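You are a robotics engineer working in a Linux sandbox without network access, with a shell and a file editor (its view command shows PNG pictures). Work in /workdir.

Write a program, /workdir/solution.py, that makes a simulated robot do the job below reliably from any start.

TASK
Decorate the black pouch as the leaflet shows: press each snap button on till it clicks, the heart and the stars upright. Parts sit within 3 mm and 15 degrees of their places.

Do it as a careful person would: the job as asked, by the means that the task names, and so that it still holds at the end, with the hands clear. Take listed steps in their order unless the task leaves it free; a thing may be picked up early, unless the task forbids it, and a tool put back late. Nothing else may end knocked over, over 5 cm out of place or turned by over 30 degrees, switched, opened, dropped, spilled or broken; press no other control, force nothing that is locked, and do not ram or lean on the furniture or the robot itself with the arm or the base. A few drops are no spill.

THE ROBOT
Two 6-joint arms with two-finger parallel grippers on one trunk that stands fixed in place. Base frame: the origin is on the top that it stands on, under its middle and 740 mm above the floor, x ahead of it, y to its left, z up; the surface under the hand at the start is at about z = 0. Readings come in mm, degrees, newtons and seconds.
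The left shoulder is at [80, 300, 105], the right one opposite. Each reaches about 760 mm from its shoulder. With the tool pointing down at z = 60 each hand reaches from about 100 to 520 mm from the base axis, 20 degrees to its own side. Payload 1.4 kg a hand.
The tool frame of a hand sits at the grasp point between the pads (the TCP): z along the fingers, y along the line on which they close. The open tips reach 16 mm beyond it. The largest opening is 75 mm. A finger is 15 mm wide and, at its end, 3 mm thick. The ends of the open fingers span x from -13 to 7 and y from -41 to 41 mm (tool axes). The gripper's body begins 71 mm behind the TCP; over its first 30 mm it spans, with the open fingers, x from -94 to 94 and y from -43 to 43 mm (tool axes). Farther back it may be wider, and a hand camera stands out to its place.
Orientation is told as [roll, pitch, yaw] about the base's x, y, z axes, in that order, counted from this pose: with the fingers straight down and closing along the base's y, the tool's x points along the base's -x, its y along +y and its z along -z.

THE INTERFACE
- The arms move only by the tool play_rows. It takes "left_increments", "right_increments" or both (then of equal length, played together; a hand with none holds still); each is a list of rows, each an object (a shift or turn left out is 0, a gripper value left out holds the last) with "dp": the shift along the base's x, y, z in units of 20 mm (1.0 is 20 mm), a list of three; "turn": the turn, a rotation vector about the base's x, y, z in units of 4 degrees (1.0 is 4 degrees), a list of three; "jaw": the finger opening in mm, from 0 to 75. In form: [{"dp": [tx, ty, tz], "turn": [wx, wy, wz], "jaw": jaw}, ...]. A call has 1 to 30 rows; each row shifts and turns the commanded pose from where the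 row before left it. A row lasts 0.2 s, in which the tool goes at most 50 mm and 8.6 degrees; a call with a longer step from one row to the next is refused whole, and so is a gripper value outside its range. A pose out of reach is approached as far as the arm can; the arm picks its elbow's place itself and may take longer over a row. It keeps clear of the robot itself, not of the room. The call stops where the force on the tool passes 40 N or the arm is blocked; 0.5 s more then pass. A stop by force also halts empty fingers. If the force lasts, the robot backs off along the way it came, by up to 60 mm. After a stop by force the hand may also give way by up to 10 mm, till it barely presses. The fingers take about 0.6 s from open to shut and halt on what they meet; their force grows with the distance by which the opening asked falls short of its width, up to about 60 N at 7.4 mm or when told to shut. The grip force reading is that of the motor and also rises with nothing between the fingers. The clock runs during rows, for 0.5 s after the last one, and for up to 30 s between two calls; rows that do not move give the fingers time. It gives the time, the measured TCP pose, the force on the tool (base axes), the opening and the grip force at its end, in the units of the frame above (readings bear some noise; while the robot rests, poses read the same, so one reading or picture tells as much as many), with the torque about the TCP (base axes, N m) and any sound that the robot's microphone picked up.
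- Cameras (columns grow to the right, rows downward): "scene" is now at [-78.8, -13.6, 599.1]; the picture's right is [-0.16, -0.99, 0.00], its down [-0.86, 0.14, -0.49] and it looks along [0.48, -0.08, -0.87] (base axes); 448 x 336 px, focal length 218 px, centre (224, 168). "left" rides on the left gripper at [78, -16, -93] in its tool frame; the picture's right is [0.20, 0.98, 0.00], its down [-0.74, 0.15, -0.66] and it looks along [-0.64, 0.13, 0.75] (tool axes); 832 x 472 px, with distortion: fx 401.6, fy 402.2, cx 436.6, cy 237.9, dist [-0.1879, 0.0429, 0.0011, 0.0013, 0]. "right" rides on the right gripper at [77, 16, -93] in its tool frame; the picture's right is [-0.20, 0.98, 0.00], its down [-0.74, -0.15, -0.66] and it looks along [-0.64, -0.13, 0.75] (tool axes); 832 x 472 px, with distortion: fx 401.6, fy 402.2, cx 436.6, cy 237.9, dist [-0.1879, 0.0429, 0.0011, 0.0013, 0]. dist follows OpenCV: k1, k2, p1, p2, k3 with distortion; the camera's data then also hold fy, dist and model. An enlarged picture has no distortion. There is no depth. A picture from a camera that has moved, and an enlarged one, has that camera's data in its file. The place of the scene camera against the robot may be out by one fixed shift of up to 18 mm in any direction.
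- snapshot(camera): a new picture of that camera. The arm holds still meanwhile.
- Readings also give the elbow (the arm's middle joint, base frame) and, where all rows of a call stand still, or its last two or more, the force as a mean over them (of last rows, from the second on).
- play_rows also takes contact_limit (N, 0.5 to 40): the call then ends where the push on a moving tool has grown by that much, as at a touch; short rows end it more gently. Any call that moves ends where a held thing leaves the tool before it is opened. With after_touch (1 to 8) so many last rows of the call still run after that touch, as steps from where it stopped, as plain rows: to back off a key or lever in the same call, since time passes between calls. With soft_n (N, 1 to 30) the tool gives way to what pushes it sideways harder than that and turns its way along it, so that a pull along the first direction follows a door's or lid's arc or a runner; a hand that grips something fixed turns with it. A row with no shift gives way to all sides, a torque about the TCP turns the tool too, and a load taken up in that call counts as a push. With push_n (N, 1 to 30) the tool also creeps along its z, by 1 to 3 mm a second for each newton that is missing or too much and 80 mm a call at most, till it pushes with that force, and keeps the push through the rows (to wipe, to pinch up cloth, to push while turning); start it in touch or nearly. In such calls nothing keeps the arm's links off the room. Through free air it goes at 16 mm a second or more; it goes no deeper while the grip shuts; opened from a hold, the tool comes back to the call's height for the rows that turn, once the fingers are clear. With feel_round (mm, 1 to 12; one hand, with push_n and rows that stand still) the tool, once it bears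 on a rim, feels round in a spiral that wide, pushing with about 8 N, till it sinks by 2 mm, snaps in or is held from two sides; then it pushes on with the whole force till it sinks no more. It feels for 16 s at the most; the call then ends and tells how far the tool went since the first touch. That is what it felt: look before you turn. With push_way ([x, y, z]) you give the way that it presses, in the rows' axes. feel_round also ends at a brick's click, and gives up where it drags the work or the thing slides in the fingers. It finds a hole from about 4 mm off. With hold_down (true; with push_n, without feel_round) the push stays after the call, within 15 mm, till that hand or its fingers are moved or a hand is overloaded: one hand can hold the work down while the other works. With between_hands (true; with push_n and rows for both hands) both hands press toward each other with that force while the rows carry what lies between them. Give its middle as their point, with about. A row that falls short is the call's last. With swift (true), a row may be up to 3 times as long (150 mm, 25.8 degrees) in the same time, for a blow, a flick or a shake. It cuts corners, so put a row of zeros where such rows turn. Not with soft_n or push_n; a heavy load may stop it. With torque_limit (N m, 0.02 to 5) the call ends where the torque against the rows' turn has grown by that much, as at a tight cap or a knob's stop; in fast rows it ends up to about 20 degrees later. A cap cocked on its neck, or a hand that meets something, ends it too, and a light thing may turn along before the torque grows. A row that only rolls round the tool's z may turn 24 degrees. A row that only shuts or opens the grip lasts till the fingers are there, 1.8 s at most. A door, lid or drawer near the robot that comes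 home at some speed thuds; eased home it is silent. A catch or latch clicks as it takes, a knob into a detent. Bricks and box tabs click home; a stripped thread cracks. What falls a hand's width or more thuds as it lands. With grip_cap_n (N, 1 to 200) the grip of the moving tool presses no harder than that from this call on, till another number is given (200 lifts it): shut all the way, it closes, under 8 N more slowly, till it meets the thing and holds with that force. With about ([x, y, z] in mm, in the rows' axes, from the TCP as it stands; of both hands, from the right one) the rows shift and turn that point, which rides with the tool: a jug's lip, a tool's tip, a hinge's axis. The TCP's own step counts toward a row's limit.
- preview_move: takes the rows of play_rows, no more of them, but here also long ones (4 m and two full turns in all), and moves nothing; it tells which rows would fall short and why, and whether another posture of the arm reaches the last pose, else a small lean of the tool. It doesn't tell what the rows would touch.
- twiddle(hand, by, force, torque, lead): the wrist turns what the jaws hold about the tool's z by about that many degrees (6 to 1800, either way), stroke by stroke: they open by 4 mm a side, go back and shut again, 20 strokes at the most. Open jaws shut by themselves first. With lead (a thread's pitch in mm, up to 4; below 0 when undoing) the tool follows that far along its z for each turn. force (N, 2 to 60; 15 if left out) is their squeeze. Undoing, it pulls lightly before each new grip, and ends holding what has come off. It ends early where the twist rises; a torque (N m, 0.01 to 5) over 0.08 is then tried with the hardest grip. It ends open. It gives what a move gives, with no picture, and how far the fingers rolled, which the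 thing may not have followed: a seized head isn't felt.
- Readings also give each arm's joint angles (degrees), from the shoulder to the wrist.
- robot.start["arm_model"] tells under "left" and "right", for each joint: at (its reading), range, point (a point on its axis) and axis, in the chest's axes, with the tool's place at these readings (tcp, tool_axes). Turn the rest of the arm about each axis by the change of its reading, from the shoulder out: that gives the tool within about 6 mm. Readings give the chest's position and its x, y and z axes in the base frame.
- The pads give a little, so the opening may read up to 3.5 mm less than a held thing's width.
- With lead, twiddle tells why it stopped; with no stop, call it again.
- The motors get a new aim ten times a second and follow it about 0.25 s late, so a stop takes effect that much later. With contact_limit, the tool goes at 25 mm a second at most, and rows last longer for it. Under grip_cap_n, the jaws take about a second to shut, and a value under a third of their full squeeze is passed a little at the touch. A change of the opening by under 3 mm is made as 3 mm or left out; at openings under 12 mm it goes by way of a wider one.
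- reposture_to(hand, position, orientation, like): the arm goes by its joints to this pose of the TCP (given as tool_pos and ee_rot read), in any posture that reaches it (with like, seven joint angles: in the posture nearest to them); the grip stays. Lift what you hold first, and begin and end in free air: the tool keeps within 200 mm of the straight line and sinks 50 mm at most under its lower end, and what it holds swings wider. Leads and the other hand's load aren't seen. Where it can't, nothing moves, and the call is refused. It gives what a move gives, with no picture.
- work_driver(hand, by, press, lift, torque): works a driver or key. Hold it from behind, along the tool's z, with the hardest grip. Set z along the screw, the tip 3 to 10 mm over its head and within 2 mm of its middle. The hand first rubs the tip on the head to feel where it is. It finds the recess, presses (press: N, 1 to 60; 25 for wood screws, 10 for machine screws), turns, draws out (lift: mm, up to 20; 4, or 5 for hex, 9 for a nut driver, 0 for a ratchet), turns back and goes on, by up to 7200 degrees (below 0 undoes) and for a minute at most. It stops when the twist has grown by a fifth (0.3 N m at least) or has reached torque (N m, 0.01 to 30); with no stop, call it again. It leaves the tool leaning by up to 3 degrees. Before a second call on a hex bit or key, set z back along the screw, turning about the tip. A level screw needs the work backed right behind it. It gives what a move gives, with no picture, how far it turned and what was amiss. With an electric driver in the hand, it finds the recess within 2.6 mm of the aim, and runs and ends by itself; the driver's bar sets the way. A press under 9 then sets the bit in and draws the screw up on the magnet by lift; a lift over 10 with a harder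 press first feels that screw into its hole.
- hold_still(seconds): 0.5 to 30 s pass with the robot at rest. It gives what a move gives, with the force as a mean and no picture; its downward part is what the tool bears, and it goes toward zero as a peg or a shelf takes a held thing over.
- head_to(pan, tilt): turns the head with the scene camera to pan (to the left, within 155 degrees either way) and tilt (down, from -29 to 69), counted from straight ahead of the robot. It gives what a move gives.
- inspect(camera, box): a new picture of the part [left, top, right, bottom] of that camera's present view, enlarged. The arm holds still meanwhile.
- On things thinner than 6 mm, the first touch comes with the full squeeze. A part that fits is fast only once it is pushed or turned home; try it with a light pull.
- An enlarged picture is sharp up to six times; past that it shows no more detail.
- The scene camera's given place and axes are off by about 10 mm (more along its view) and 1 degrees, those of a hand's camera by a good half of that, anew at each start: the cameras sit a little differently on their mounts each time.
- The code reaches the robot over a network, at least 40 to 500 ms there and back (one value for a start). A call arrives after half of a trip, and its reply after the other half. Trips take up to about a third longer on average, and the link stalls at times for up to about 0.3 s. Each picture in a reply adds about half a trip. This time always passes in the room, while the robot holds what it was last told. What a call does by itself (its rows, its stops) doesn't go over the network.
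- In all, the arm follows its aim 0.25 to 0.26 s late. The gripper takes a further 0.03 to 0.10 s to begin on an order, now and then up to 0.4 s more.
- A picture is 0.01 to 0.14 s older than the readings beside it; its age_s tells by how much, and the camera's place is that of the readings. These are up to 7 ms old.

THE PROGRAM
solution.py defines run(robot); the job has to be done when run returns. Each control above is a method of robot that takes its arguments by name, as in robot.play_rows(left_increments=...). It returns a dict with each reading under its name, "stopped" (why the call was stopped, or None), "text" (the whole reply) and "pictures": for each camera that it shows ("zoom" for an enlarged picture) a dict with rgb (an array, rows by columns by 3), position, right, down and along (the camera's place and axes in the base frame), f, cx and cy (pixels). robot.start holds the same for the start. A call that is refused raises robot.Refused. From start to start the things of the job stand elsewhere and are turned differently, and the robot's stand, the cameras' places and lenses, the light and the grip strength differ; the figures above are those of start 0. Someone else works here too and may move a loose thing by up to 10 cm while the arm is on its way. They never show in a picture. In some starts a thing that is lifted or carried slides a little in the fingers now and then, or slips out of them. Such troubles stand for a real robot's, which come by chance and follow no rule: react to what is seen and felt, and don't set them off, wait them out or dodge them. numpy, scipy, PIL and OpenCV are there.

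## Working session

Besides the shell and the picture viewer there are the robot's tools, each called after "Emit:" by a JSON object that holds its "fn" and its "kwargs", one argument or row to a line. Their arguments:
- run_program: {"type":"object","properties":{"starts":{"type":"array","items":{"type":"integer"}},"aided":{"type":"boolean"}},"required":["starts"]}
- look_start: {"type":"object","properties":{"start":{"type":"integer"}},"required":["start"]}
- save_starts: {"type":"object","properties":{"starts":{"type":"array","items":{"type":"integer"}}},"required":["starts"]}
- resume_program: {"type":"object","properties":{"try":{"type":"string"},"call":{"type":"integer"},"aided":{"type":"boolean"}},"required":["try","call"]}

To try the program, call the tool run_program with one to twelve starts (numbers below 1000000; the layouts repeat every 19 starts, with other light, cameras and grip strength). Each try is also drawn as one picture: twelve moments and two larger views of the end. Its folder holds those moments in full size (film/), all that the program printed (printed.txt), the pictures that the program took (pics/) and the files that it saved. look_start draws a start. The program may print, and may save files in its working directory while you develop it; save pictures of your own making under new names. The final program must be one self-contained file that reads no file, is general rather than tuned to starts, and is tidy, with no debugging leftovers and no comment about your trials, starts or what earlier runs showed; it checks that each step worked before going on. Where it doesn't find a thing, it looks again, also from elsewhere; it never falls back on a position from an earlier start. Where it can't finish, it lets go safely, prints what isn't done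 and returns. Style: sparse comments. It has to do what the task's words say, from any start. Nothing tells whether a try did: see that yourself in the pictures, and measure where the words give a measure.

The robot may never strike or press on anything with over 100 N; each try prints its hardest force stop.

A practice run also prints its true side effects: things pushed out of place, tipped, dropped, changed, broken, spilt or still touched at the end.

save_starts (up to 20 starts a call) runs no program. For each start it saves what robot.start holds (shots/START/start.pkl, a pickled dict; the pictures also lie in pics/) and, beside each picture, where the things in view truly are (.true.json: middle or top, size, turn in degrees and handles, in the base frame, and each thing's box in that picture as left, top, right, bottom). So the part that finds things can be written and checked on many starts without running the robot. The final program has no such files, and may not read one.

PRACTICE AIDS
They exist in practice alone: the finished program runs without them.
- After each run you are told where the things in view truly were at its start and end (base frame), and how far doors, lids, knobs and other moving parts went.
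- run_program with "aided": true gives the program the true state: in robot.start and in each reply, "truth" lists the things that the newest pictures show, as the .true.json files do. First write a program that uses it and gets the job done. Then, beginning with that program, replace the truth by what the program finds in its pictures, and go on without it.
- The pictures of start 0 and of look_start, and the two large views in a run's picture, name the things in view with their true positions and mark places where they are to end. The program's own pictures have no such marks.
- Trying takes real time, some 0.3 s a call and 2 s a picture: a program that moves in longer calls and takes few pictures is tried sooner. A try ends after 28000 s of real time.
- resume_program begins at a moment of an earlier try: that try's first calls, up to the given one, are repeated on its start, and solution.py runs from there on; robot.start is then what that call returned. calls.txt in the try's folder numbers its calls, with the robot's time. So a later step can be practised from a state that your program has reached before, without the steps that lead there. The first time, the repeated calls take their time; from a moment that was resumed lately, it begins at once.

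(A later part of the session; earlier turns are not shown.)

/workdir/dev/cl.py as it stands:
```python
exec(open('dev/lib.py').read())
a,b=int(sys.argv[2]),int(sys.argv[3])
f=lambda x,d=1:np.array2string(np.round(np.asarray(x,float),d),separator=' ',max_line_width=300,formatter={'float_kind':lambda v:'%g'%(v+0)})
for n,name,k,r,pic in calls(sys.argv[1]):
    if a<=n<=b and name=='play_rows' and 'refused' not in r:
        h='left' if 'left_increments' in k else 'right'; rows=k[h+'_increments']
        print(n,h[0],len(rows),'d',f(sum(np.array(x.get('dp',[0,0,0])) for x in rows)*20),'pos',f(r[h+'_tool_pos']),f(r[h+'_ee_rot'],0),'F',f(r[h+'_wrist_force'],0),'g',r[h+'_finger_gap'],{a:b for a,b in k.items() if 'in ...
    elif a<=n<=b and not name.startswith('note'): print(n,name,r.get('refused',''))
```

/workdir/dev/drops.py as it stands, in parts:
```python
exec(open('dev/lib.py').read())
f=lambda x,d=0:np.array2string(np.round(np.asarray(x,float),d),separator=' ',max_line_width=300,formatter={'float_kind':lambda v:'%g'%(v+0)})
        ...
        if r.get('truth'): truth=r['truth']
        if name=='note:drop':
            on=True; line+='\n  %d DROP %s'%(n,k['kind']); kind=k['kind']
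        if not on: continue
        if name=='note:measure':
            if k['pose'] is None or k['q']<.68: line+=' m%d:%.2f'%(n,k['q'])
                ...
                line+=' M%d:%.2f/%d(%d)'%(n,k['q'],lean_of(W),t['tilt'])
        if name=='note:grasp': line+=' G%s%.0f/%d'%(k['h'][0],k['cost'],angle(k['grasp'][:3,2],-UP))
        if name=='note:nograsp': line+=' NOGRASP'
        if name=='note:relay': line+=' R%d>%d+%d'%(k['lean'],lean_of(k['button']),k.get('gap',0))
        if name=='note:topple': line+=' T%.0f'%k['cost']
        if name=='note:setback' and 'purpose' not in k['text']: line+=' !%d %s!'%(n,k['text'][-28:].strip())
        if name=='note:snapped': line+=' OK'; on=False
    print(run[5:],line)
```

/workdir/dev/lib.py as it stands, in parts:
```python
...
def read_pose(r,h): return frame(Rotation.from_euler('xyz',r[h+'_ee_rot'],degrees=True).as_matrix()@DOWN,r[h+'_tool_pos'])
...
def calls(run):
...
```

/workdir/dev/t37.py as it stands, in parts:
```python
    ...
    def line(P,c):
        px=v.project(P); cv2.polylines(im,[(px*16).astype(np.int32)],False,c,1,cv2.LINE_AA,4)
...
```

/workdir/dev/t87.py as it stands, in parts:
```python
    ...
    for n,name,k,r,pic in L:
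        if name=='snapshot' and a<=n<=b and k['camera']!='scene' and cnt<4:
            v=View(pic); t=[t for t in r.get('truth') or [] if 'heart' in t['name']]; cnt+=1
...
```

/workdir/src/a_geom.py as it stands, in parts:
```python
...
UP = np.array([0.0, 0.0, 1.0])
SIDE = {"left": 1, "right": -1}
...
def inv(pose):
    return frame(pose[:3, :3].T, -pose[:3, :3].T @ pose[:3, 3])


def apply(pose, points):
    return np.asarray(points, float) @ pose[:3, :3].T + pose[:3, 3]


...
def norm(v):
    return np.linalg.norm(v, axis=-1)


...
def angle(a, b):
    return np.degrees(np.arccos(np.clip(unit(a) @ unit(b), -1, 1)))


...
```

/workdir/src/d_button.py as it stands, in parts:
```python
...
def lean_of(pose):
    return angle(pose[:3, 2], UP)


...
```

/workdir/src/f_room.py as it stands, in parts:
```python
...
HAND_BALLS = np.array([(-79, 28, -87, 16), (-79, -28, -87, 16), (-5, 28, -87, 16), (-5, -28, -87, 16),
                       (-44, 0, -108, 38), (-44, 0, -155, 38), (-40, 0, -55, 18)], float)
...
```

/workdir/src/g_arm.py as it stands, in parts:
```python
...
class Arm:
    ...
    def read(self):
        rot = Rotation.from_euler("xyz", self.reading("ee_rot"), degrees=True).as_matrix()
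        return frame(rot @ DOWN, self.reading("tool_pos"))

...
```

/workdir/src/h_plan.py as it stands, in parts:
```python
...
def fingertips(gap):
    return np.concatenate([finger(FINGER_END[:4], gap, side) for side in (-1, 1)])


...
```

```bash
cd /workdir && cat > dev/flips.py <<'E'
exec(open('dev/lib.py').read())
for run in sys.argv[1:]:
    L=list(calls(run)); line=''; truth=[]; on=False; dots=0
    def tr(i):
        for n,name,k,r,pic in L[i:]:
            for t in r.get('truth') or []:
                if 'heart' in t['name'] and t['centre'][2]<13.5 and name=='snapshot': return '(%d,%d|%d)'%(*t['centre'][:2],t['tilt'])
        return '()'
    for i,(n,name,k,r,pic) in enumerate(L):
        if r.get('truth'): truth=r['truth']
        if name=='note:drop': on=True; line+='\n  %d DROP%s'%(n,tr(i))
        if not on: continue
        if name=='note:measure':
            if k['pose'] is None or k['q']<.68: line+='.'
            else: line+=' M%d/%d'%(n,lean_of(k['cam']@k['pose']))
        if name=='note:grasp': line+=' G%s%.0f/%d'%(k['h'][0],k['cost'],angle(k['grasp'][:3,2],-UP))
        if name=='note:nograsp': line+=' NOG'
        if name=='note:relay': line+=' R%d>%d+%d%s'%(k['lean'],lean_of(k['button']),k.get('gap',0),tr(i))
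        if name=='note:topple': line+=' T%.0f'%k['cost']
        if name=='note:setback' and 'purpose' not in k['text']:
            t=' !%s!'%(k['text'][-22:].strip())
            if not line.endswith(t): line+=t
        if name=='note:snapped': line+=' OK'; on=False
    import re
    print(run[5:],re.sub(r'\.{4,}',lambda m:'.%d.'%len(m.group()),line))
E
python dev/flips.py runs/040* | cut -c1-800
```

```text
040_start68 
  37 DROP(255,27|180) M42/175 Gl73/140 R141>91+11(155,-78|180) M79/179 Gr93/140 R139>89+11(106,18|180) M104/179 Gr111/140 !hand has met something! M115/178 Gr143/140 R139>98+0(106,6|180) M136/178 Gl125/140 M142/175 Gl141/148 R148>91+22(263,50|180) M167/178 Gl135/140 R139>89+11(89,7|180) M191/177 Gr151/140 M197/178 Gr165/140 !hand has met something! M211/178 Gl163/140 !s now the measured one! M220/178 Gl181/140 !s now the measured one! M232/178 Gr211/140 R140>90+11(46,36|15) M257/25 M260/16 Gr161/42 !doesn't lie as it did!. M272/22 Gl180/42.. M283/19 NOG !et at the heart button!.. M292/19 NOG !et at the heart button! M298/20 M302/19 NOG !et at the heart button! M305/17 M308/21 M311/19 Gr227/42 !doesn't lie as it did! M319/18 M322/20 NOG !et at the heart button!. M330/85 M333/19 NOG !et at t
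040_start71 
  82 DROP(205,48|180) M87/179 Gl77/140 M93/178 Gl75/140 R139>98+0(94,74|180) M114/179 Gl83/140 !round the heart button! M140/178 Gr86/140 M146/177 Gr81/140 R142>92+11(193,65|180) M174/178 Gl98/140 M180/179 Gl98/140 R138>88+11(168,-2|180) M206/179 Gl121/140 R139>89+11(116,65|97) M230/85 M233/96. Gl110/100 T5 M244/96 M247/96 M250/79 Gl107/92 T1 M258/179 Gl137/140 R140>90+11(169,-11|180) M282/178 Gr154/140 M288/178 Gr152/140 R141>91+11(110,81|97) M314/95 Gl136/84 R78>45+0(111,46|18) M339/17 Gr45/26 M345/14 Gr37/26 !ut on the heart button! M375/12 Gr49/26 M381/14 Gr66/26 !s now the measured one! M405/15 Gr88/26 M411/14 Gr86/26 !ut on the heart button! M443/20 Gr67/17 M449/14 Gr46/17 OK
  460 DROP(185,49|180). M468/177 Gl70/140 M474/178 Gl70/140 R134>84+11(198,-1|180) M493/178 Gl90/140 !hand has met something! M504/178 Gl107/140 !hand has met something! M518/178 Gr97/140 R140>90+11(92,133|180) M540/178 Gr97/140 R144>87+22(159,-40|90)... M581/80 Gr93/84 T7... M595/94.4. M606/84 Gr93/92 T1 M614/17 Gr61/17 OK
  627 DROP(122,-19|18) M632/16 Gr19/17 OK
040_start75 
  94 DROP(103,-147|18). M100/18 Gr7/8 OK
  113 DROP(50,-184|180).38. M263/175 Gl102/140 !ton isn't where it was! M276/175 Gl98/140 !ton isn't where it was! M289/175 Gl108/140 !ton isn't where it was! M302/175 Gl121/140 !ton isn't where it was! M315/175 Gl133/140 !ton isn't where it was! M328/175 Gl146/140 !ton isn't where it was! M341/175 Gl157/140 !ton isn't where it was! M354/175 Gl169/140 !ton isn't where it was! M367/175 Gl181/140 !ton isn't where it was! M380/175 Gl194/140 !ton isn't where it was!
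040_start77 
  64 DROP(35,119|180).34. M216/178 Gr85/140 M221/178 Gr104/140 R140>90+11(150,67|180) M249/179 Gl94/140 M255/178 Gl91/140 R139>89+11(204,137|180) M278/179 M281/179 Gl95/140 R138>88+11(180,33|180) M307/179 Gl121/140 R140>90+11(194,140|180) M331/176 Gl134/140 R141>91+11(154,72|180) M355/175 M358/179 Gl150/140 !hand has met something! M367/179 Gr160/140 M373/178 Gr154/140 R139>89+11(67,-79|180) M396/179 Gr155/140 !hand has met something! M407/176 Gr189/140 R141>91+11(149,95|180) M426/179 Gr184/140 R139>98+0() !t button doesn't go on!
040_start81 
  37 DROP(379,-444|18) M42/16 Gr8/0 OK
  53 DROP(453,-407|18) M58/16 Gr6/17 OK
  71 DROP(225,-13|180).7. M89/178 Gr86/140 !hand has met something!.17. M138/179 Gl87/140 R140>90+11(211,127|180) M163/177 Gl79/140 !hand has met something! M174/179 Gl108/140 R140>90+11(195,133|180) M199/178 Gl102/140 !ut on the heart button! M221/178 Gl123/140 !hand has met something! M232/178 Gr147/148 M237/178 Gr126/140 R139>89+11(66,-60|180) M265/178 Gr129/140 !hand has met something! M277/173 Gr157/140 !doesn't lie as it did! M285/173 Gr172/140 !doesn't lie as it did! M296/178 Gl171/148 R142>92+11(185,118|97).. M329/86 Gl166/84 T17.. M344/87 NOG T12.. M358/88 NOG !et at the heart button!.. M367/87 NOG !et at the heart button!
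040_start83 
  49 DROP(258,-265|180).28. M201/178 Gr69/140 R139>89+11(157,-13|90)... M243/88 Gl59/68 M249/89 M252/90 M255/89 Gl62/84 R83>50+0(153,-26|18) M279/13 Gl5/8 OK
  291 DROP(223,-23|180).5. M309/177 Gl74/140 !hand has met something! M323/178 Gr79/140 R139>89+11(103,-97|180) M344/179 Gr84/140 !hand has met something! M355/178 Gr90/140 !ut on the heart button! M378/179 Gr111/140 R142>92+11(168,8|180) M400/178 Gr119/140 R140>90+11(69,-80|180) M422/177 Gr136/140 R140>90+11(126,10|180) M446/178 Gl151/140 M452/179 Gl147/140 R140>90+11(78,-79|90) M477/88 M480/89. Gr143/92 T15 M490/17 Gl21/17 OK
  503 DROP(130,-45|180) M508/178 Gl77/140 R140>90+11(90,-40|180) M532/175 Gl80/140 R142>92+11(138,-45|180) M560/177 Gr97/140 M566/178 Gr98/140 !hand has met something! M577/178 Gl118/140 M583/179 Gl108/140 R139>89+11(58,-68|180) M607/177 Gr110/140 M612/178 Gr118/140 R141>91+11(156,-14|90)... M644/24 Gr44/17 !doesn't lie as it did! M656/88 Gl106/76 T2 M665/89 Gl120/76 T0 M673/178 Gr152/140 M679/179 Gr149/140 R140>90+11(121,-92|180) M703/179 Gr166/140 R138>88+11(118,7|180) !s now the measured one! R138>88+11(118,7|180) M742/179 Gl191/140 !ut on the heart button! M765/179 Gl204/140 R140>90+11() !t button doesn't go on!
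040_start86 
  40 DROP(130,-55|180) M45/178 Gr77/140 R140>90+11(436,-234|180) M68/178 Gr84/140 R135>94+0(120,-94|97).. M106/87.. NOG T2 M120/178 Gr107/140 !round the heart button! M138/178 Gr125/140 R139>89+11(70,-51|180) M159/178 Gr125/140 !hand has met something!.. M184/179 Gr155/140 M190/175 Gr173/140 R143>86+22(128,36|180).8. M232/178 Gl127/140 !ut on the heart button! M252/173 Gl156/148 R151>101+11(67,72|180) M278/176 Gr261/140 M283/178 Gr239/156 !doesn't lie as it did! M294/174 NOG !et at the heart button! M297/175 Gr300/156 M302/178 Gr252/148 R146>96+11(105,-83|180) M331/176 Gl181/140 !doesn't lie as it did! M342/178 Gl203/140 !doesn't lie as it did! M356/178 Gl218/140 M362/179 Gl218/148 R129>88+0(168,-99|180) M388/178 Gl219/140 M394/178 Gl218/140 R140>90+11() !t button doesn't go on!
040_start89 
  56 DROP(155,-17|180). M64/179 Gr75/140 R139>89+11(73,72|180) M86/176 Gl83/140 M100/178 Gl86/140 !hand has met something! M111/178 Gl122/140 !hand has met something! M122/178 Gr129/140 M127/176 Gr122/140 !hand has met something! M138/176 Gl139/140 M143/178 Gl146/140 !hand has met something! M155/178 Gr141/140 M160/177 Gr143/140 !round the heart button! M176/176 Gl149/140 M181/178 Gl164/140 !hand has met something! M193/178 Gr158/140 M198/177 Gr161/140 R139>89+11(441,-216|97).21. !t button is to be seen!.28. !t button is to be seen!.26. !t button is to be seen!
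040_start91 
  49 DROP(429,-479|18) M54/17 Gr10/17 OK
  66 DROP(288,-359|180) M71/178 Gr83/148 R149>99+11(145,37|90)... M106/89 Gl57/68 M112/89 Gl61/76 R74>33+0(118,17|18) M134/15 Gl7/17 OK
  147 DROP(121,98|180).35. M328/176 M331/179 Gl77/140 R140>99+0(111,-23|97). M356/85.. Gl64/44 !doesn't lie as it did! M371/96 Gr80/100 R100>67+0(94,-39|180) M394/175 Gr94/140 R142>92+11(146,2|90).. M423/97 NOG T0 M433/178 Gr122/140 R140>90+11(97,21|180) M455/177 M458/179 Gr134/140 R131>90+0(146,8|97).52. !t button is to be seen!.56. !t button is to be seen!.13. M1054/97 M1057/80 M1060/97 Gl139/92 T0 M1068/16 Gl16/8 OK
040_start92 
  36 DROP(164,-196|18).19. M97/16 Gr7/8 OK
  108 DROP(170,52|180). M114/178 Gr76/140 !round the heart button! M134/177 Gr96/140 M140/178 Gr90/140 R139>89+11(69,-14|180) M164/179 Gl84/140 M170/176 Gl82/140 !round the heart button! M195/176 Gl88/140 !hand has met something! M215/176 Gl135/140 !round the heart button! M244/177 Gr133/140 !doesn't lie as it did! M252/177 Gr150/140 !doesn't lie as it did! M263/176 Gl153/140 !s now the measured one! M272/176 Gl171/140 !hand has met something! M287/177 Gr173/140 !doesn't lie as it did! M295/177 Gr191/140 !ut on the heart button!
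```

```bash
cd /workdir && cat > dev/t88.py <<'E'
exec(open('dev/lib.py').read())
rows=[]
for run in sys.argv[1:]:
    try: L=list(calls(run))
    except Exception: continue
    for i,(n,name,k,r,pic) in enumerate(L):
        if name=='note:relay' and k['kind']=='heart' and 40<lean_of(k['button'])<112:
            out=None; pre=None
            for n2,nm,k2,r2,_ in L[i:i+40]:
                for t in r2.get('truth') or []:
                    if 'heart' in t['name']:
                        if nm=='snapshot' and t['centre'][2]<13.5 and out is None: out=t['tilt']
                        if out is None and nm=='play_rows' and not any('jaw' in row for v in k2.values() if isinstance(v,list) for row in v if isinstance(row,dict)) and t['centre'][2]>12.5: pre=(t['tilt'],t['centre'][2])
            down=k['button'][:3,:3].T@-UP
            rows.append((abs(round(np.degrees(np.arctan2(down[0],-down[1])))),k.get('gap',0),round(lean_of(k['button'])),pre,out,run[5:],n))
for r in sorted(rows,key=lambda r:r[:3]): print(*r)
E
python dev/t88.py runs/03[1-9]* runs/040*
```

```text
0 11 89 (90, 28.0) 180 040_start83 720
0 11 89 (90, 28.0) 180 040_start83 729
0 11 90 (90, 25.0) 180 040_start68 92
1 0 99 (99, 13.0) 180 039_start80 58
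1 11 90 (90, 27.0) 180 040_start83 433
1 11 90 (91, 22.0) 90 040_start83 465
1 11 90 (91, 24.0) None 040_start83 779
1 22 86 (88, 30.0) 180 040_start86 202
1 22 91 (91, 41.0) 180 040_start68 156
2 11 90 (92, 29.0) 180 040_start81 252
3 11 90 (88, 26.0) 180 040_start77 266
3 11 90 (90, 25.0) 180 040_start89 74
4 11 92 (90, 25.0) 180 040_start83 389
6 0 99 (107, 13.0) 180 034_start3 105
6 0 101 (100, 13.0) 180 039_start83 64
6 11 89 (92, 24.0) 180 040_start71 194
37 0 94 (100, 16.0) 97 040_start86 91
37 11 92 (93, 16.0) 180 040_start77 415
40 11 91 (91, 17.0) 180 040_start77 238
41 11 93 (93, 16.0) 90 040_start91 406
42 0 100 (100, 21.0) 90 034_start16 59
42 11 90 (89, 31.0) 180 040_start77 319
42 11 90 (88, 33.0) 180 040_start92 151
42 11 91 (90, 33.0) 180 040_start71 270
42 11 92 (91, 16.0) 180 040_start68 56
42 11 93 (90, 14.0) 180 040_start71 163
43 0 42 (45, 13.0) 18 034_start16 98
43 0 50 (53, 17.0) 18 040_start83 267
43 0 53 (54, 19.0) 18 038_start69 240
43 0 99 (99, 19.0) 97 034_start7 153
43 11 90 (89, 31.0) 15 040_start68 242
43 11 101 (96, 36.0) 180 040_start86 265
44 0 91 (100, 15.0) 97 040_start91 477
44 11 97 (95, 20.0) 180 040_start86 316
45 0 96 (101, 16.0) 180 039_start86 342
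46 11 90 (97, 19.0) 90 040_start83 227
49 11 92 (92, 19.0) 90 040_start83 628
51 0 101 (102, 20.0) 97 038_start69 72
51 11 99 (99, 18.0) 90 040_start91 88
53 11 93 (93, 20.0) 180 040_start83 549
56 22 87 (84, 31.0) 90 040_start71 563
63 0 88 (107, 15.0) 180 040_start86 372
65 0 101 (102, 17.0) 180 039_start86 148
134 11 89 (91, 29.0) 180 040_start86 147
134 11 91 (90, 36.0) 180 040_start81 152
135 11 90 (90, 33.0) 97 040_start89 210
136 11 89 (90, 32.0) 180 040_start83 595
137 11 90 (90, 31.0) 180 040_start71 528
137 11 90 (90, 31.0) 180 040_start81 187
137 11 90 (90, 30.0) 180 040_start83 410
137 11 90 (89, 32.0) 180 040_start83 691
137 11 90 (89, 32.0) None 040_start86 405
137 11 91 (91, 32.0) 97 040_start71 299
138 11 90 (91, 30.0) 97 040_start71 218
138 11 90 (89, 32.0) 180 040_start83 332
138 11 90 (89, 33.0) 180 040_start91 443
140 11 91 (90, 31.0) 180 040_start83 520
142 11 90 (91, 36.0) 180 040_start68 179
143 11 84 (91, 27.0) 180 040_start71 482
143 11 88 (92, 24.0) 180 040_start77 296
146 11 93 (99, 24.0) 97 040_start81 311
147 11 91 (91, 37.0) 180 040_start77 344
172 0 100 (99, 16.0) 97 038_start72 73
175 11 89 (89, 36.0) 180 040_start77 383
176 0 46 (48, 14.0) 18 040_start71 327
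177 0 99 (99, 18.0) None 040_start77 437
177 0 106 (102, 17.0) 97 039_start80 102
178 0 59 (59, 24.0) 18 038_start72 104
178 0 99 (99, 17.0) 180 040_start68 123
179 0 99 (99, 15.0) 97 038_start76 83
179 0 99 (103, 22.0) 180 040_start71 102
179 0 99 (99, 18.0) 97 040_start91 340
179 11 90 (91, 41.0) 180 040_start86 55
180 0 43 (46, 16.0) 18 039_start80 131
180 0 68 (69, 14.0) 180 040_start91 382
180 0 98 (99, 13.0) 97 038_start77 167
```

```bash
cd /workdir && cat > dev/t89.py <<'E'
exec(open('dev/lib.py').read())
f=lambda x,d=0:np.array2string(np.round(np.asarray(x,float),d),separator=' ',max_line_width=300,formatter={'float_kind':lambda v:'%g'%(v+0)})
for run in sys.argv[1:]:
    L=list(calls(run)); things={}; g=None; fits=[]; moves=[]; heart=None
    for i,(n,name,k,r,pic) in enumerate(L):
        for t in r.get('truth') or []:
            if 'heart' in t['name']: heart=np.array(t['centre'])
            elif 'leaflet' not in t['name'] and 'tassel' not in t['name']: things[t['name'][:5],tuple(np.round(np.array(t['centre'][:2])/25))]=np.array(t['centre'])
        if name=='note:grasp': g=k; fits=[]; moves=[]
        if name=='note:fit': fits.append(k)
        if name=='play_rows' and g: moves.append(r)
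        if name=='note:setback' and g and lean_of(g['button'])>150 and any(w in k['text'] for w in('met some','get round','shut on','lie as')) and fits:
            h=g['h']; k2=fits[-1]; held=inv(k2['fingers'][0])@k2['pose']
            tool_read=read_pose(moves[-1],h); btn=g['button'].copy(); btn[:3,3]+=heart-apply(btn,(0,0,6.7)); tool=btn@inv(held)
            balls=np.r_[HAND_BALLS,[(78,-16*SIDE[h],-93,20)]]; c=apply(tool,balls[:,:3])
            near=min(((norm(c-p)-balls[:,3]-10).min(),nm[0]) for nm,p in things.items())
            print(run[-2:],n,k['text'][-14:],h[0],'miss',f((held@g['grasp'])[:3,3],1),'low',f((c[:,2]-balls[:,3]).min()),'side','cam' if (c[:,2]-balls[:,3]).argmin()==7 else 'body','near %.0f %s'%near,'tips %.1f'%apply(tool,fingertips(40))[:,2].min(),'F',f(moves[-2][h+'_wrist_force']),'q',[round(x['q'],2) for x in fits]); g=None
E
python dev/t89.py runs/040* | cut -c1-200
```

```text
68 110  met something r miss [-3.7 -0.9 10.3] low 26 side body near 18 round tips 12.4 F [4 0 6] q [np.float64(0.94), np.float64(1.0)]
68 203  met something r miss [-5.4 0.4 12.4] low 25 side body near 23 round tips 15.0 F [4 4 7] q [np.float64(0.97), np.float64(1.0)]
71 135 e heart button l miss [-0.2 -0.5 18.1] low 29 side body near 79 spare tips 16.0 F [3 1 8] q [np.float64(0.96), np.float64(0.96), np.float64(0.97), np.float64(0.94), np.float64(0.93)]
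71 499  met something l miss [2.4 -2.4 6.8] low 16 side cam near 69 round tips 9.3 F [-7 8 12] q [np.float64(0.76), np.float64(0.71)]
71 510  met something l miss [1.5 0.5 7.7] low 16 side cam near 69 round tips 8.8 F [-5 6 8] q [np.float64(0.74), np.float64(0.83)]
77 362  met something l miss [2.5 3.5 23.4] low 32 side body near 57 round tips 18.8 F [0 3 6] q [np.float64(1.0)]
77 402  met something r miss [-0.7 0.6 10.5] low 27 side body near 56 round tips 9.8 F [6 -6 13] q [np.float64(0.83), np.float64(1.0)]
81 95  met something r miss [2 -1.5 9.5] low 27 side cam near 42 star  tips 10.5 F [-6 -5 9] q [np.float64(0.86), np.float64(0.89)]
81 169  met something l miss [-1.5 -1.9 8.1] low 29 side body near 32 round tips 9.0 F [-3 -4 7] q [np.float64(0.94), np.float64(0.9)]
81 217 e heart button l miss [-2.8 2 9.5] low 27 side body near 22 round tips 11.1 F [0 1 0] q [np.float64(0.97), np.float64(0.93), np.float64(0.87)]
81 227  met something l miss [-1.6 0 9.8] low 27 side body near 31 round tips 10.7 F [-2 -3 6] q [np.float64(0.96), np.float64(0.96)]
81 272  met something r miss [0 3.5 6.6] low 22 side body near 29 round tips 7.8 F [4 -4 11] q [np.float64(1.0), np.float64(1.0)]
81 280  lie as it did r miss [-8.8 -5 31.7] low 34 side cam near 48 star  tips 16.0 F [-1 0 1] q [np.float64(0.53)]
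81 288  lie as it did r miss [-13 -5.8 33.5] low 32 side cam near 46 star  tips 14.5 F [1 0 0] q [np.float64(0.61)]
83 315  met something l miss [-5 -1 15.2] low 37 side body near 126 star  tips 16.9 F [-4 -1 7] q [np.float64(0.97), np.float64(0.87)]
83 350  met something r miss [-1.3 0.1 9.6] low 26 side body near 54 butto tips 10.3 F [5 1 7] q [np.float64(0.94), np.float64(0.97)]
83 374 e heart button r miss [1.4 -2.2 7.8] low 16 side body near 112 butto tips 7.0 F [2 0 0] q [np.float64(0.96), np.float64(0.97), np.float64(1.0)]
83 572  met something r miss [-0.5 -0.2 7.2] low 22 side body near 91 butto tips 8.2 F [0 -9 15] q [np.float64(0.96), np.float64(0.99)]
83 760 e heart button l miss [-0.9 -0.4 6.5] low 24 side cam near 60 star  tips 6.5 F [0 0 1] q [np.float64(0.74), np.float64(0.73), np.float64(0.73)]
86 133 e heart button r miss [1.8 0.3 -2.3] low 17 side cam near 23 round tips 1.7 F [0 1 1] q [np.float64(0.78), np.float64(0.88), np.float64(0.76), np.float64(0.82), np.float64(0.82)]
86 165  met something r miss [-2.2 -2.3 6.5] low 17 side body near 27 round tips 8.4 F [3 -3 7] q [np.float64(0.94), np.float64(1.0)]
86 247 e heart button l miss [-0.1 -1.2 7.8] low 19 side body near 21 round tips 8.1 F [-1 1 3] q [np.float64(1.0), np.float64(0.83), np.float64(0.9)]
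86 287  lie as it did r miss [1.9 0.6 14.7] low 62 side cam near 89 round tips 15.4 F [0 -2 0] q [np.float64(0.46)]
86 337  lie as it did l miss [9.9 0.3 -6.5] low 18 side cam near 50 star  tips 1.9 F [4 0 8] q [np.float64(0.71), np.float64(0.62)]
86 348  lie as it did l miss [-2.3 0.4 7.9] low 47 side cam near 39 round tips 6.9 F [2 6 8] q [np.float64(0.73), np.float64(0.61)]
89 106  met something l miss [0 0.3 9.5] low 12 side body near 82 butto tips 7.8 F [4 -2 6] q [np.float64(1.0), np.float64(0.86)]
89 117  met something l miss [1.7 0.7 9.3] low 4 side body near 73 butto tips 6.2 F [5 -4 7] q [np.float64(1.0), np.float64(0.93)]
89 133  met something r miss [-2.2 -2 13.1] low 21 side body near 87 butto tips 12.5 F [4 -1 6] q [np.float64(0.96), np.float64(0.9)]
89 150  met something l miss [-5.8 -2.5 10.9] low 20 side body near 90 spare tips 14.8 F [6 -4 9] q [np.float64(1.0), np.float64(1.0)]
89 171 e heart button r miss [-4.9 -1.6 7.4] low 20 side cam near 85 butto tips 3.7 F [0 0 0] q [np.float64(0.93), np.float64(0.86), np.float64(0.88), np.float64(0.83), np.float64(0.8)]
89 188  met something l miss [-3.8 -1.5 10.6] low 19 side body near 89 spare tips 13.0 F [5 -3 9] q [np.float64(0.99), np.float64(1.0)]
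92 126 e heart button r miss [0.1 -1.1 3.1] low 25 side cam near 61 round tips 4.8 F [-1 -2 1] q [np.float64(0.87), np.float64(0.74), np.float64(0.74), np.float64(0.76), np.float64(0.74)]
92 189 e heart button l miss [3.9 1.2 19.6] low 33 side body near 58 round tips 14.7 F [3 -1 5] q [np.float64(1.0), np.float64(0.93), np.float64(0.94), np.float64(0.94), np.float64(0.97)]
92 209  met something l miss [-2.6 -0.2 12.4] low 32 side body near 54 round tips 13.6 F [3 0 9] q [np.float64(0.99), np.float64(1.0), np.float64(0.99), np.float64(0.94)]
92 235 e heart button l miss [-2 -1 19.3] low 35 side body near 57 round tips 18.2 F [1 2 8] q [np.float64(1.0), np.float64(1.0), np.float64(0.94), np.float64(0.94), np.float64(0.93)]
92 247  lie as it did r miss [10.7 -3.1 6.1] low 25 side cam near 72 round tips 14.5 F [0 -3 -1] q [np.float64(0.61)]
92 255  lie as it did r miss [1.1 3.4 18.9] low 38 side cam near 77 round tips 15.9 F [-1 -1 -1] q [np.float64(0.57)]
92 279  met something l miss [-4.3 -1.7 8.4] low 30 side body near 51 round tips 11.1 F [4 -2 8] q [np.float64(0.99), np.float64(1.0)]
92 290  lie as it did r miss [11 -2.5 6] low 25 side cam near 74 round tips 14.9 F [0 -2 0] q [np.float64(0.61)]
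92 307 e heart button r miss [0.8 0 5.3] low 23 side body near 23 round tips 10.9 F [1 1 1] q [np.float64(0.96), np.float64(0.9), np.float64(0.91)]
```

```bash
cd /workdir && python dev/rep.py runs/040_start71 114 135; python dev/cl.py runs/040_start71 115 135; python dev/rep.py runs/040_start83 309 315; python dev/cl.py runs/040_start83 310 316;  python dev/rep.py runs/040_start83 566 572; python dev/cl.py runs/040_start83 567 573
```

```text
114 measure l heart 0.87 ('[109 72.5 9.4]', 179)
114 grasp l 83.1 tilt 140 q [-44 22 125 57 -34 51]
117 fit 0.96 d [7.2 3.6 -0.8] [-3.7 -0.8 -2.6] at [9.3 4.1 34] gap 39.9
122 fit 0.96 d [-0.9 0.2 0.7] [0 1.1 0.1] at [-0.4 -0.8 20.4] gap 39.9
127 fit 0.97 d [-1 0 0.4] [-0.3 1.4 -0.3] at [-0.7 -2 24.5] gap 39.9
131 fit 0.94 d [-0.6 -0.1 0.4] [-0.2 1.2 -0.2] at [0.6 -0.4 28.4] gap 39.9
135 fit 0.93 d [0 0.5 1.2] [-0.5 0.7 -0.3] at [1.6 -0.4 33.8] gap 39.9
135 setback 0 the fingers don't get round the heart button
115 l 18 d [10.9 9.8 -1.5] pos [125.9 78.1 67.6] [-2 39 10] F [-1 0 0] g 39.9    
116 l 11 d [-6.1 -0.4 -39] pos [120.7 78 29.2] [-1 40 12] F [0 0 0] g 39.9    
117 inspect 
118 l 7 d [-17.1 -1.2 -7.2] pos [105.1 75.4 24.8] [4 40 14] F [2 2 4] g 39.9    
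119 l 7 d [-1.2 1.1 -2.2] pos [104.1 76.7 25] [4 40 14] F [3 2 4] g 39.9    
120 l 7 d [-0.4 0.1 -2.4] pos [103.9 76.7 25] [4 40 14] F [4 2 6] g 39.9    
121 l 2 d [5 0.8 6.1] pos [104.3 77.7 25.1] [4 40 14] F [-1 1 1] g 39.9    
122 inspect 
123 l 7 d [1.7 -0.4 -1.3] pos [110.7 77.4 25.6] [4 41 14] F [2 0 4] g 39.9    
124 l 7 d [-3.7 -0.1 -1.4] pos [108.8 77 26] [4 41 14] F [4 0 6] g 39.9    
125 l 7 d [-2.2 0.2 -1.8] pos [108 76.1 25.1] [3 40 14] F [4 2 8] g 39.9    
126 l 2 d [6.3 1.1 7.6] pos [107.2 79.4 28.1] [4 41 14] F [-2 0 0] g 39.9    
127 inspect 
128 l 7 d [1.3 -1.9 -2.8] pos [111.9 77.2 29] [5 42 15] F [0 2 4] g 39.9    
129 l 7 d [-2.8 0.3 -3] pos [111.2 76.6 28.7] [4 42 15] F [3 2 8] g 39.9    
130 l 2 d [6.2 1 6.9] pos [111.7 78.4 29.8] [4 43 15] F [-2 1 1] g 39.9    
131 inspect 
132 l 7 d [0.4 -0.5 -1.4] pos [115.6 77.4 32.3] [5 44 15] F [4 1 6] g 39.9    
133 l 7 d [-2.8 0.4 -3.1] pos [115.5 77.4 31.3] [4 44 15] F [3 1 8] g 39.9    
134 l 2 d [6.4 1 6.9] pos [115.8 79.3 32.6] [5 44 15] F [1 -1 0] g 39.9    
135 inspect 
309 measure l heart 0.85 ('[232 -4.5 14.6]', 178)
309 grasp l 74.2 tilt 140 q [-84 26 112 47 37 -80]
312 fit 0.97 d [1.2 2.3 -0.7] [4.4 5 2.7] at [1.1 4.7 31.1] gap 36.3
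315 fit 0.87 d [-1.7 0.1 0.6] [0.5 3 0.6] at [-7 2.3 27.3] gap 36.3
315 setback 0 the left hand has met something
310 l 14 d [70.3 -28.2 -7.6] pos [212.6 -0.9 56.9] [-5 35 -168] F [0 1 0] g 36.3    
311 l 8 d [5.1 1.3 -31.1] pos [215.6 -0.5 26] [-5 35 -168] F [0 -1 0] g 36.3    
312 inspect 
313 l 8 d [13.1 0.6 -10.6] pos [224.6 -6.2 26.1] [-11 40 -172] F [-4 -1 7] g 36.3    
314 l 3 d [-7.5 -2.5 9.2] pos [222.8 -3.7 27.3] [-11 41 -172] F [0 1 2] g 36.3    
315 inspect 
316 l 3 d [-12.5 -4.3 15.2] pos [211.4 -5.8 39.9] [-12 41 -172] F [0 1 1] g 36.3    
566 measure r heart 0.88 ('[135.7 -26.5 10.1]', 179)
566 grasp r 98.0 tilt 140 q [45 -1 151 19 38 -110]
569 fit 0.96 d [3.5 -2.6 -0.1] [-0.2 2.9 -0.4] at [0.9 -0.8 32.4] gap 37.1
572 fit 0.99 d [-0.6 0.8 0] [0.4 -0.7 0.4] at [-3 3.2 19.6] gap 36.7
572 setback 0 the right hand has met something
567 r 24 d [3.8 -27.6 4.8] pos [141.8 -57.4 72.2] [2 42 -59] F [1 1 0] g 37.1    
568 r 11 d [-0.9 2.1 -34.6] pos [142.8 -55.5 39.3] [2 42 -60] F [0 -1 0] g 37.1    
569 inspect 
570 r 7 d [-11.7 10.6 -12.4] pos [135.3 -47.5 31.5] [0 44 -62] F [0 -9 15] g 36.3    
571 r 2 d [2.3 -3.7 4.6] pos [134.6 -48.6 32.3] [1 44 -60] F [0 0 5] g 36.7    
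572 inspect 
573 r 3 d [7.4 -11.9 14.6] pos [137.5 -61.1 43] [0 44 -60] F [0 2 0] g 37.1    
```

```bash
cd /workdir; ls; wc -l src/*; diff -r src src_bak10 | head -200
```

```text
dev
pics
runs
shots
solution.py
src
src_bak10
src_bak7
src_bak8
src_bak9
start0
   260 src/a_geom.py
    68 src/c_finger.py
   326 src/d_button.py
   167 src/e_pouch.py
   145 src/f_room.py
   356 src/g_arm.py
   113 src/h_plan.py
   772 src/i_job.py
  2207 total
diff -r src/d_button.py src_bak10/d_button.py
318,319c318
<     maps = [([kind], image, 1.0) for kind in COLOURS for image in colour_maps(hues, kind)]
<     maps += [(COLOURS, metal_map(tint), 0.24), (["heart"], ndimage.binary_opening((mat == 0) & (hues[1] < 0.4)), 0.24)]
---
>     maps = [([kind], image, 1.0) for kind in COLOURS for image in colour_maps(hues, kind)] + [(COLOURS, metal_map(tint), 0.24)]
diff -r src/h_plan.py src_bak10/h_plan.py
12c12
<     """Where the pads may meet a button: a price, the turn of their line, the point between them, the width there."""
---
>     """Where the pads may meet a button: turn of their line, the point between them, the width there."""
14,15c14,15
<         slanting = [(45 * upright, way - side * 47.4, np.array([side * 2.6, 2.4, 7.5]), 23.8) for side in (-1, 1) for way in (0, 180)]
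<         return [(0, spin, np.array([0, 5.5, 7.5]), 27.2) for spin in (90, 270)] + slanting
---
>         slanting = [(way - side * 47.4, np.array([side * 2.6, 2.4, 7.5]), 23.8) for side in (-1, 1) for way in (0, 180)]
>         return [(spin, np.array([0, 5.5, 7.5]), 27.2) for spin in (90, 270)] + ([] if upright else slanting)
17,18c17,18
<         return [(0, spin + way, rz(spin) @ [0, 4.4, 7.5], 27.0) for spin in range(0, 360, 72) for way in (90, 270)]
<     return [(0, spin, np.array([0, 0, 7.5]), 20.0) for spin in SPINS]
---
>         return [(spin + way, rz(spin) @ [0, 4.4, 7.5], 27.0) for spin in range(0, 360, 72) for way in (90, 270)]
>     return [(spin, np.array([0, 0, 7.5]), 20.0) for spin in SPINS]
31c31
<     return 3.0 * np.clip(lean - 90, 0, 25)
---
>     return 3.0 * np.clip(lean - 99, 0, 25)
58c58
<     for least, spin, middle, width in holds(kind, upright):
---
>     for spin, middle, width in holds(kind, upright):
65,67c65
<             # On a flat button, slanting fingers reach lowest with one corner of their ends.
<             corner = np.clip(1 - tilt / 9, -2.5, 2.5) if upright else np.clip(1 - 7 * axes[2, 0] * (not on_edge(button)), -2.5, 4.5)
<             grasp = frame(rot, middle - rot @ [corner, 0, depth])
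---
>             grasp = frame(rot, middle - rot @ [np.clip(1 - tilt * upright / 9, -2.5, 2.5), 0, depth])
69c67
<             price = least + weight * back ** 2 + (skew / 7) ** 2 + (min(abs(tilt), 30) / 14) ** 2 + (slant / 25) ** 2
---
>             price = weight * back ** 2 + (skew / 7) ** 2 + (min(abs(tilt), 30) / 14) ** 2 + (slant / 25) ** 2
diff -r src/i_job.py src_bak10/i_job.py
9d8
< RELEASES = ((25, 0), (33, 0), (41, 0), (50, 11), (57, 22))  # the hand's slant, and the gap under the button that it needs
399,400c398,399
<                     direct = best_seat(arm, step, inv(grasp), width, self.pouch, self.seated)[0] if lean < 30 else np.inf
<                     onward[arm, name] = min(direct, self.relay_price() + 0.3 * max(0, lean - 30) + falls_back(lean - 52))
---
>                     direct = best_seat(arm, step, inv(grasp), width, self.pouch, self.seated)[0] if lean < 30 else BARRED
>                     onward[arm, name] = min(direct, self.relay_price() + 0.3 * max(0, lean - 30) + falls_back(lean - 41))
541c540
<             for slant, gap in {(min(lean, most), gap) for most, gap in RELEASES if lean > 115 or not gap}:
---
>             for slant in {min(lean, most) for most in (25, 33, 41)}:
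544c543
<                     button = shifted(resting(kind, rot @ held[:3, :3], spot), gap * UP)
---
>                     button = resting(kind, rot @ held[:3, :3], spot)
546c545
<                     cost = arm.strain(tool, width + 7) + 0.5 * max(0, min(lean, 41) - slant) + 0.5 * gap
---
>                     cost = arm.strain(tool, width + 7) + 0.5 * (min(lean, 41) - slant)
552c551
<                         best = min(best, (cost, button, gap), key=lambda choice: choice[0])
---
>                         best = min(best, (cost, button), key=lambda choice: choice[0])
556,558c555,556
<         _, button, gap = best
<         tool, spot = button @ inv(held), apply(button, SHAPES[kind].middle)
<         note('relay', kind=kind, h=arm.hand, button=button, cost=best[0], lean=lean, gap=gap)
---
>         tool, spot = best[1] @ inv(held), apply(best[1], SHAPES[kind].middle)
>         note('relay', kind=kind, h=arm.hand, button=best[1], cost=best[0], lean=lean)
562,566c560,561
<         arm.glide(shifted(tool, (gap + 9) * UP))
<         if gap:
<             arm.glide(shifted(tool, gap * UP))
<         else:
<             arm.push(2, 8)
---
>         arm.glide(shifted(tool, 9 * UP))
>         arm.push(2, 8)
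```

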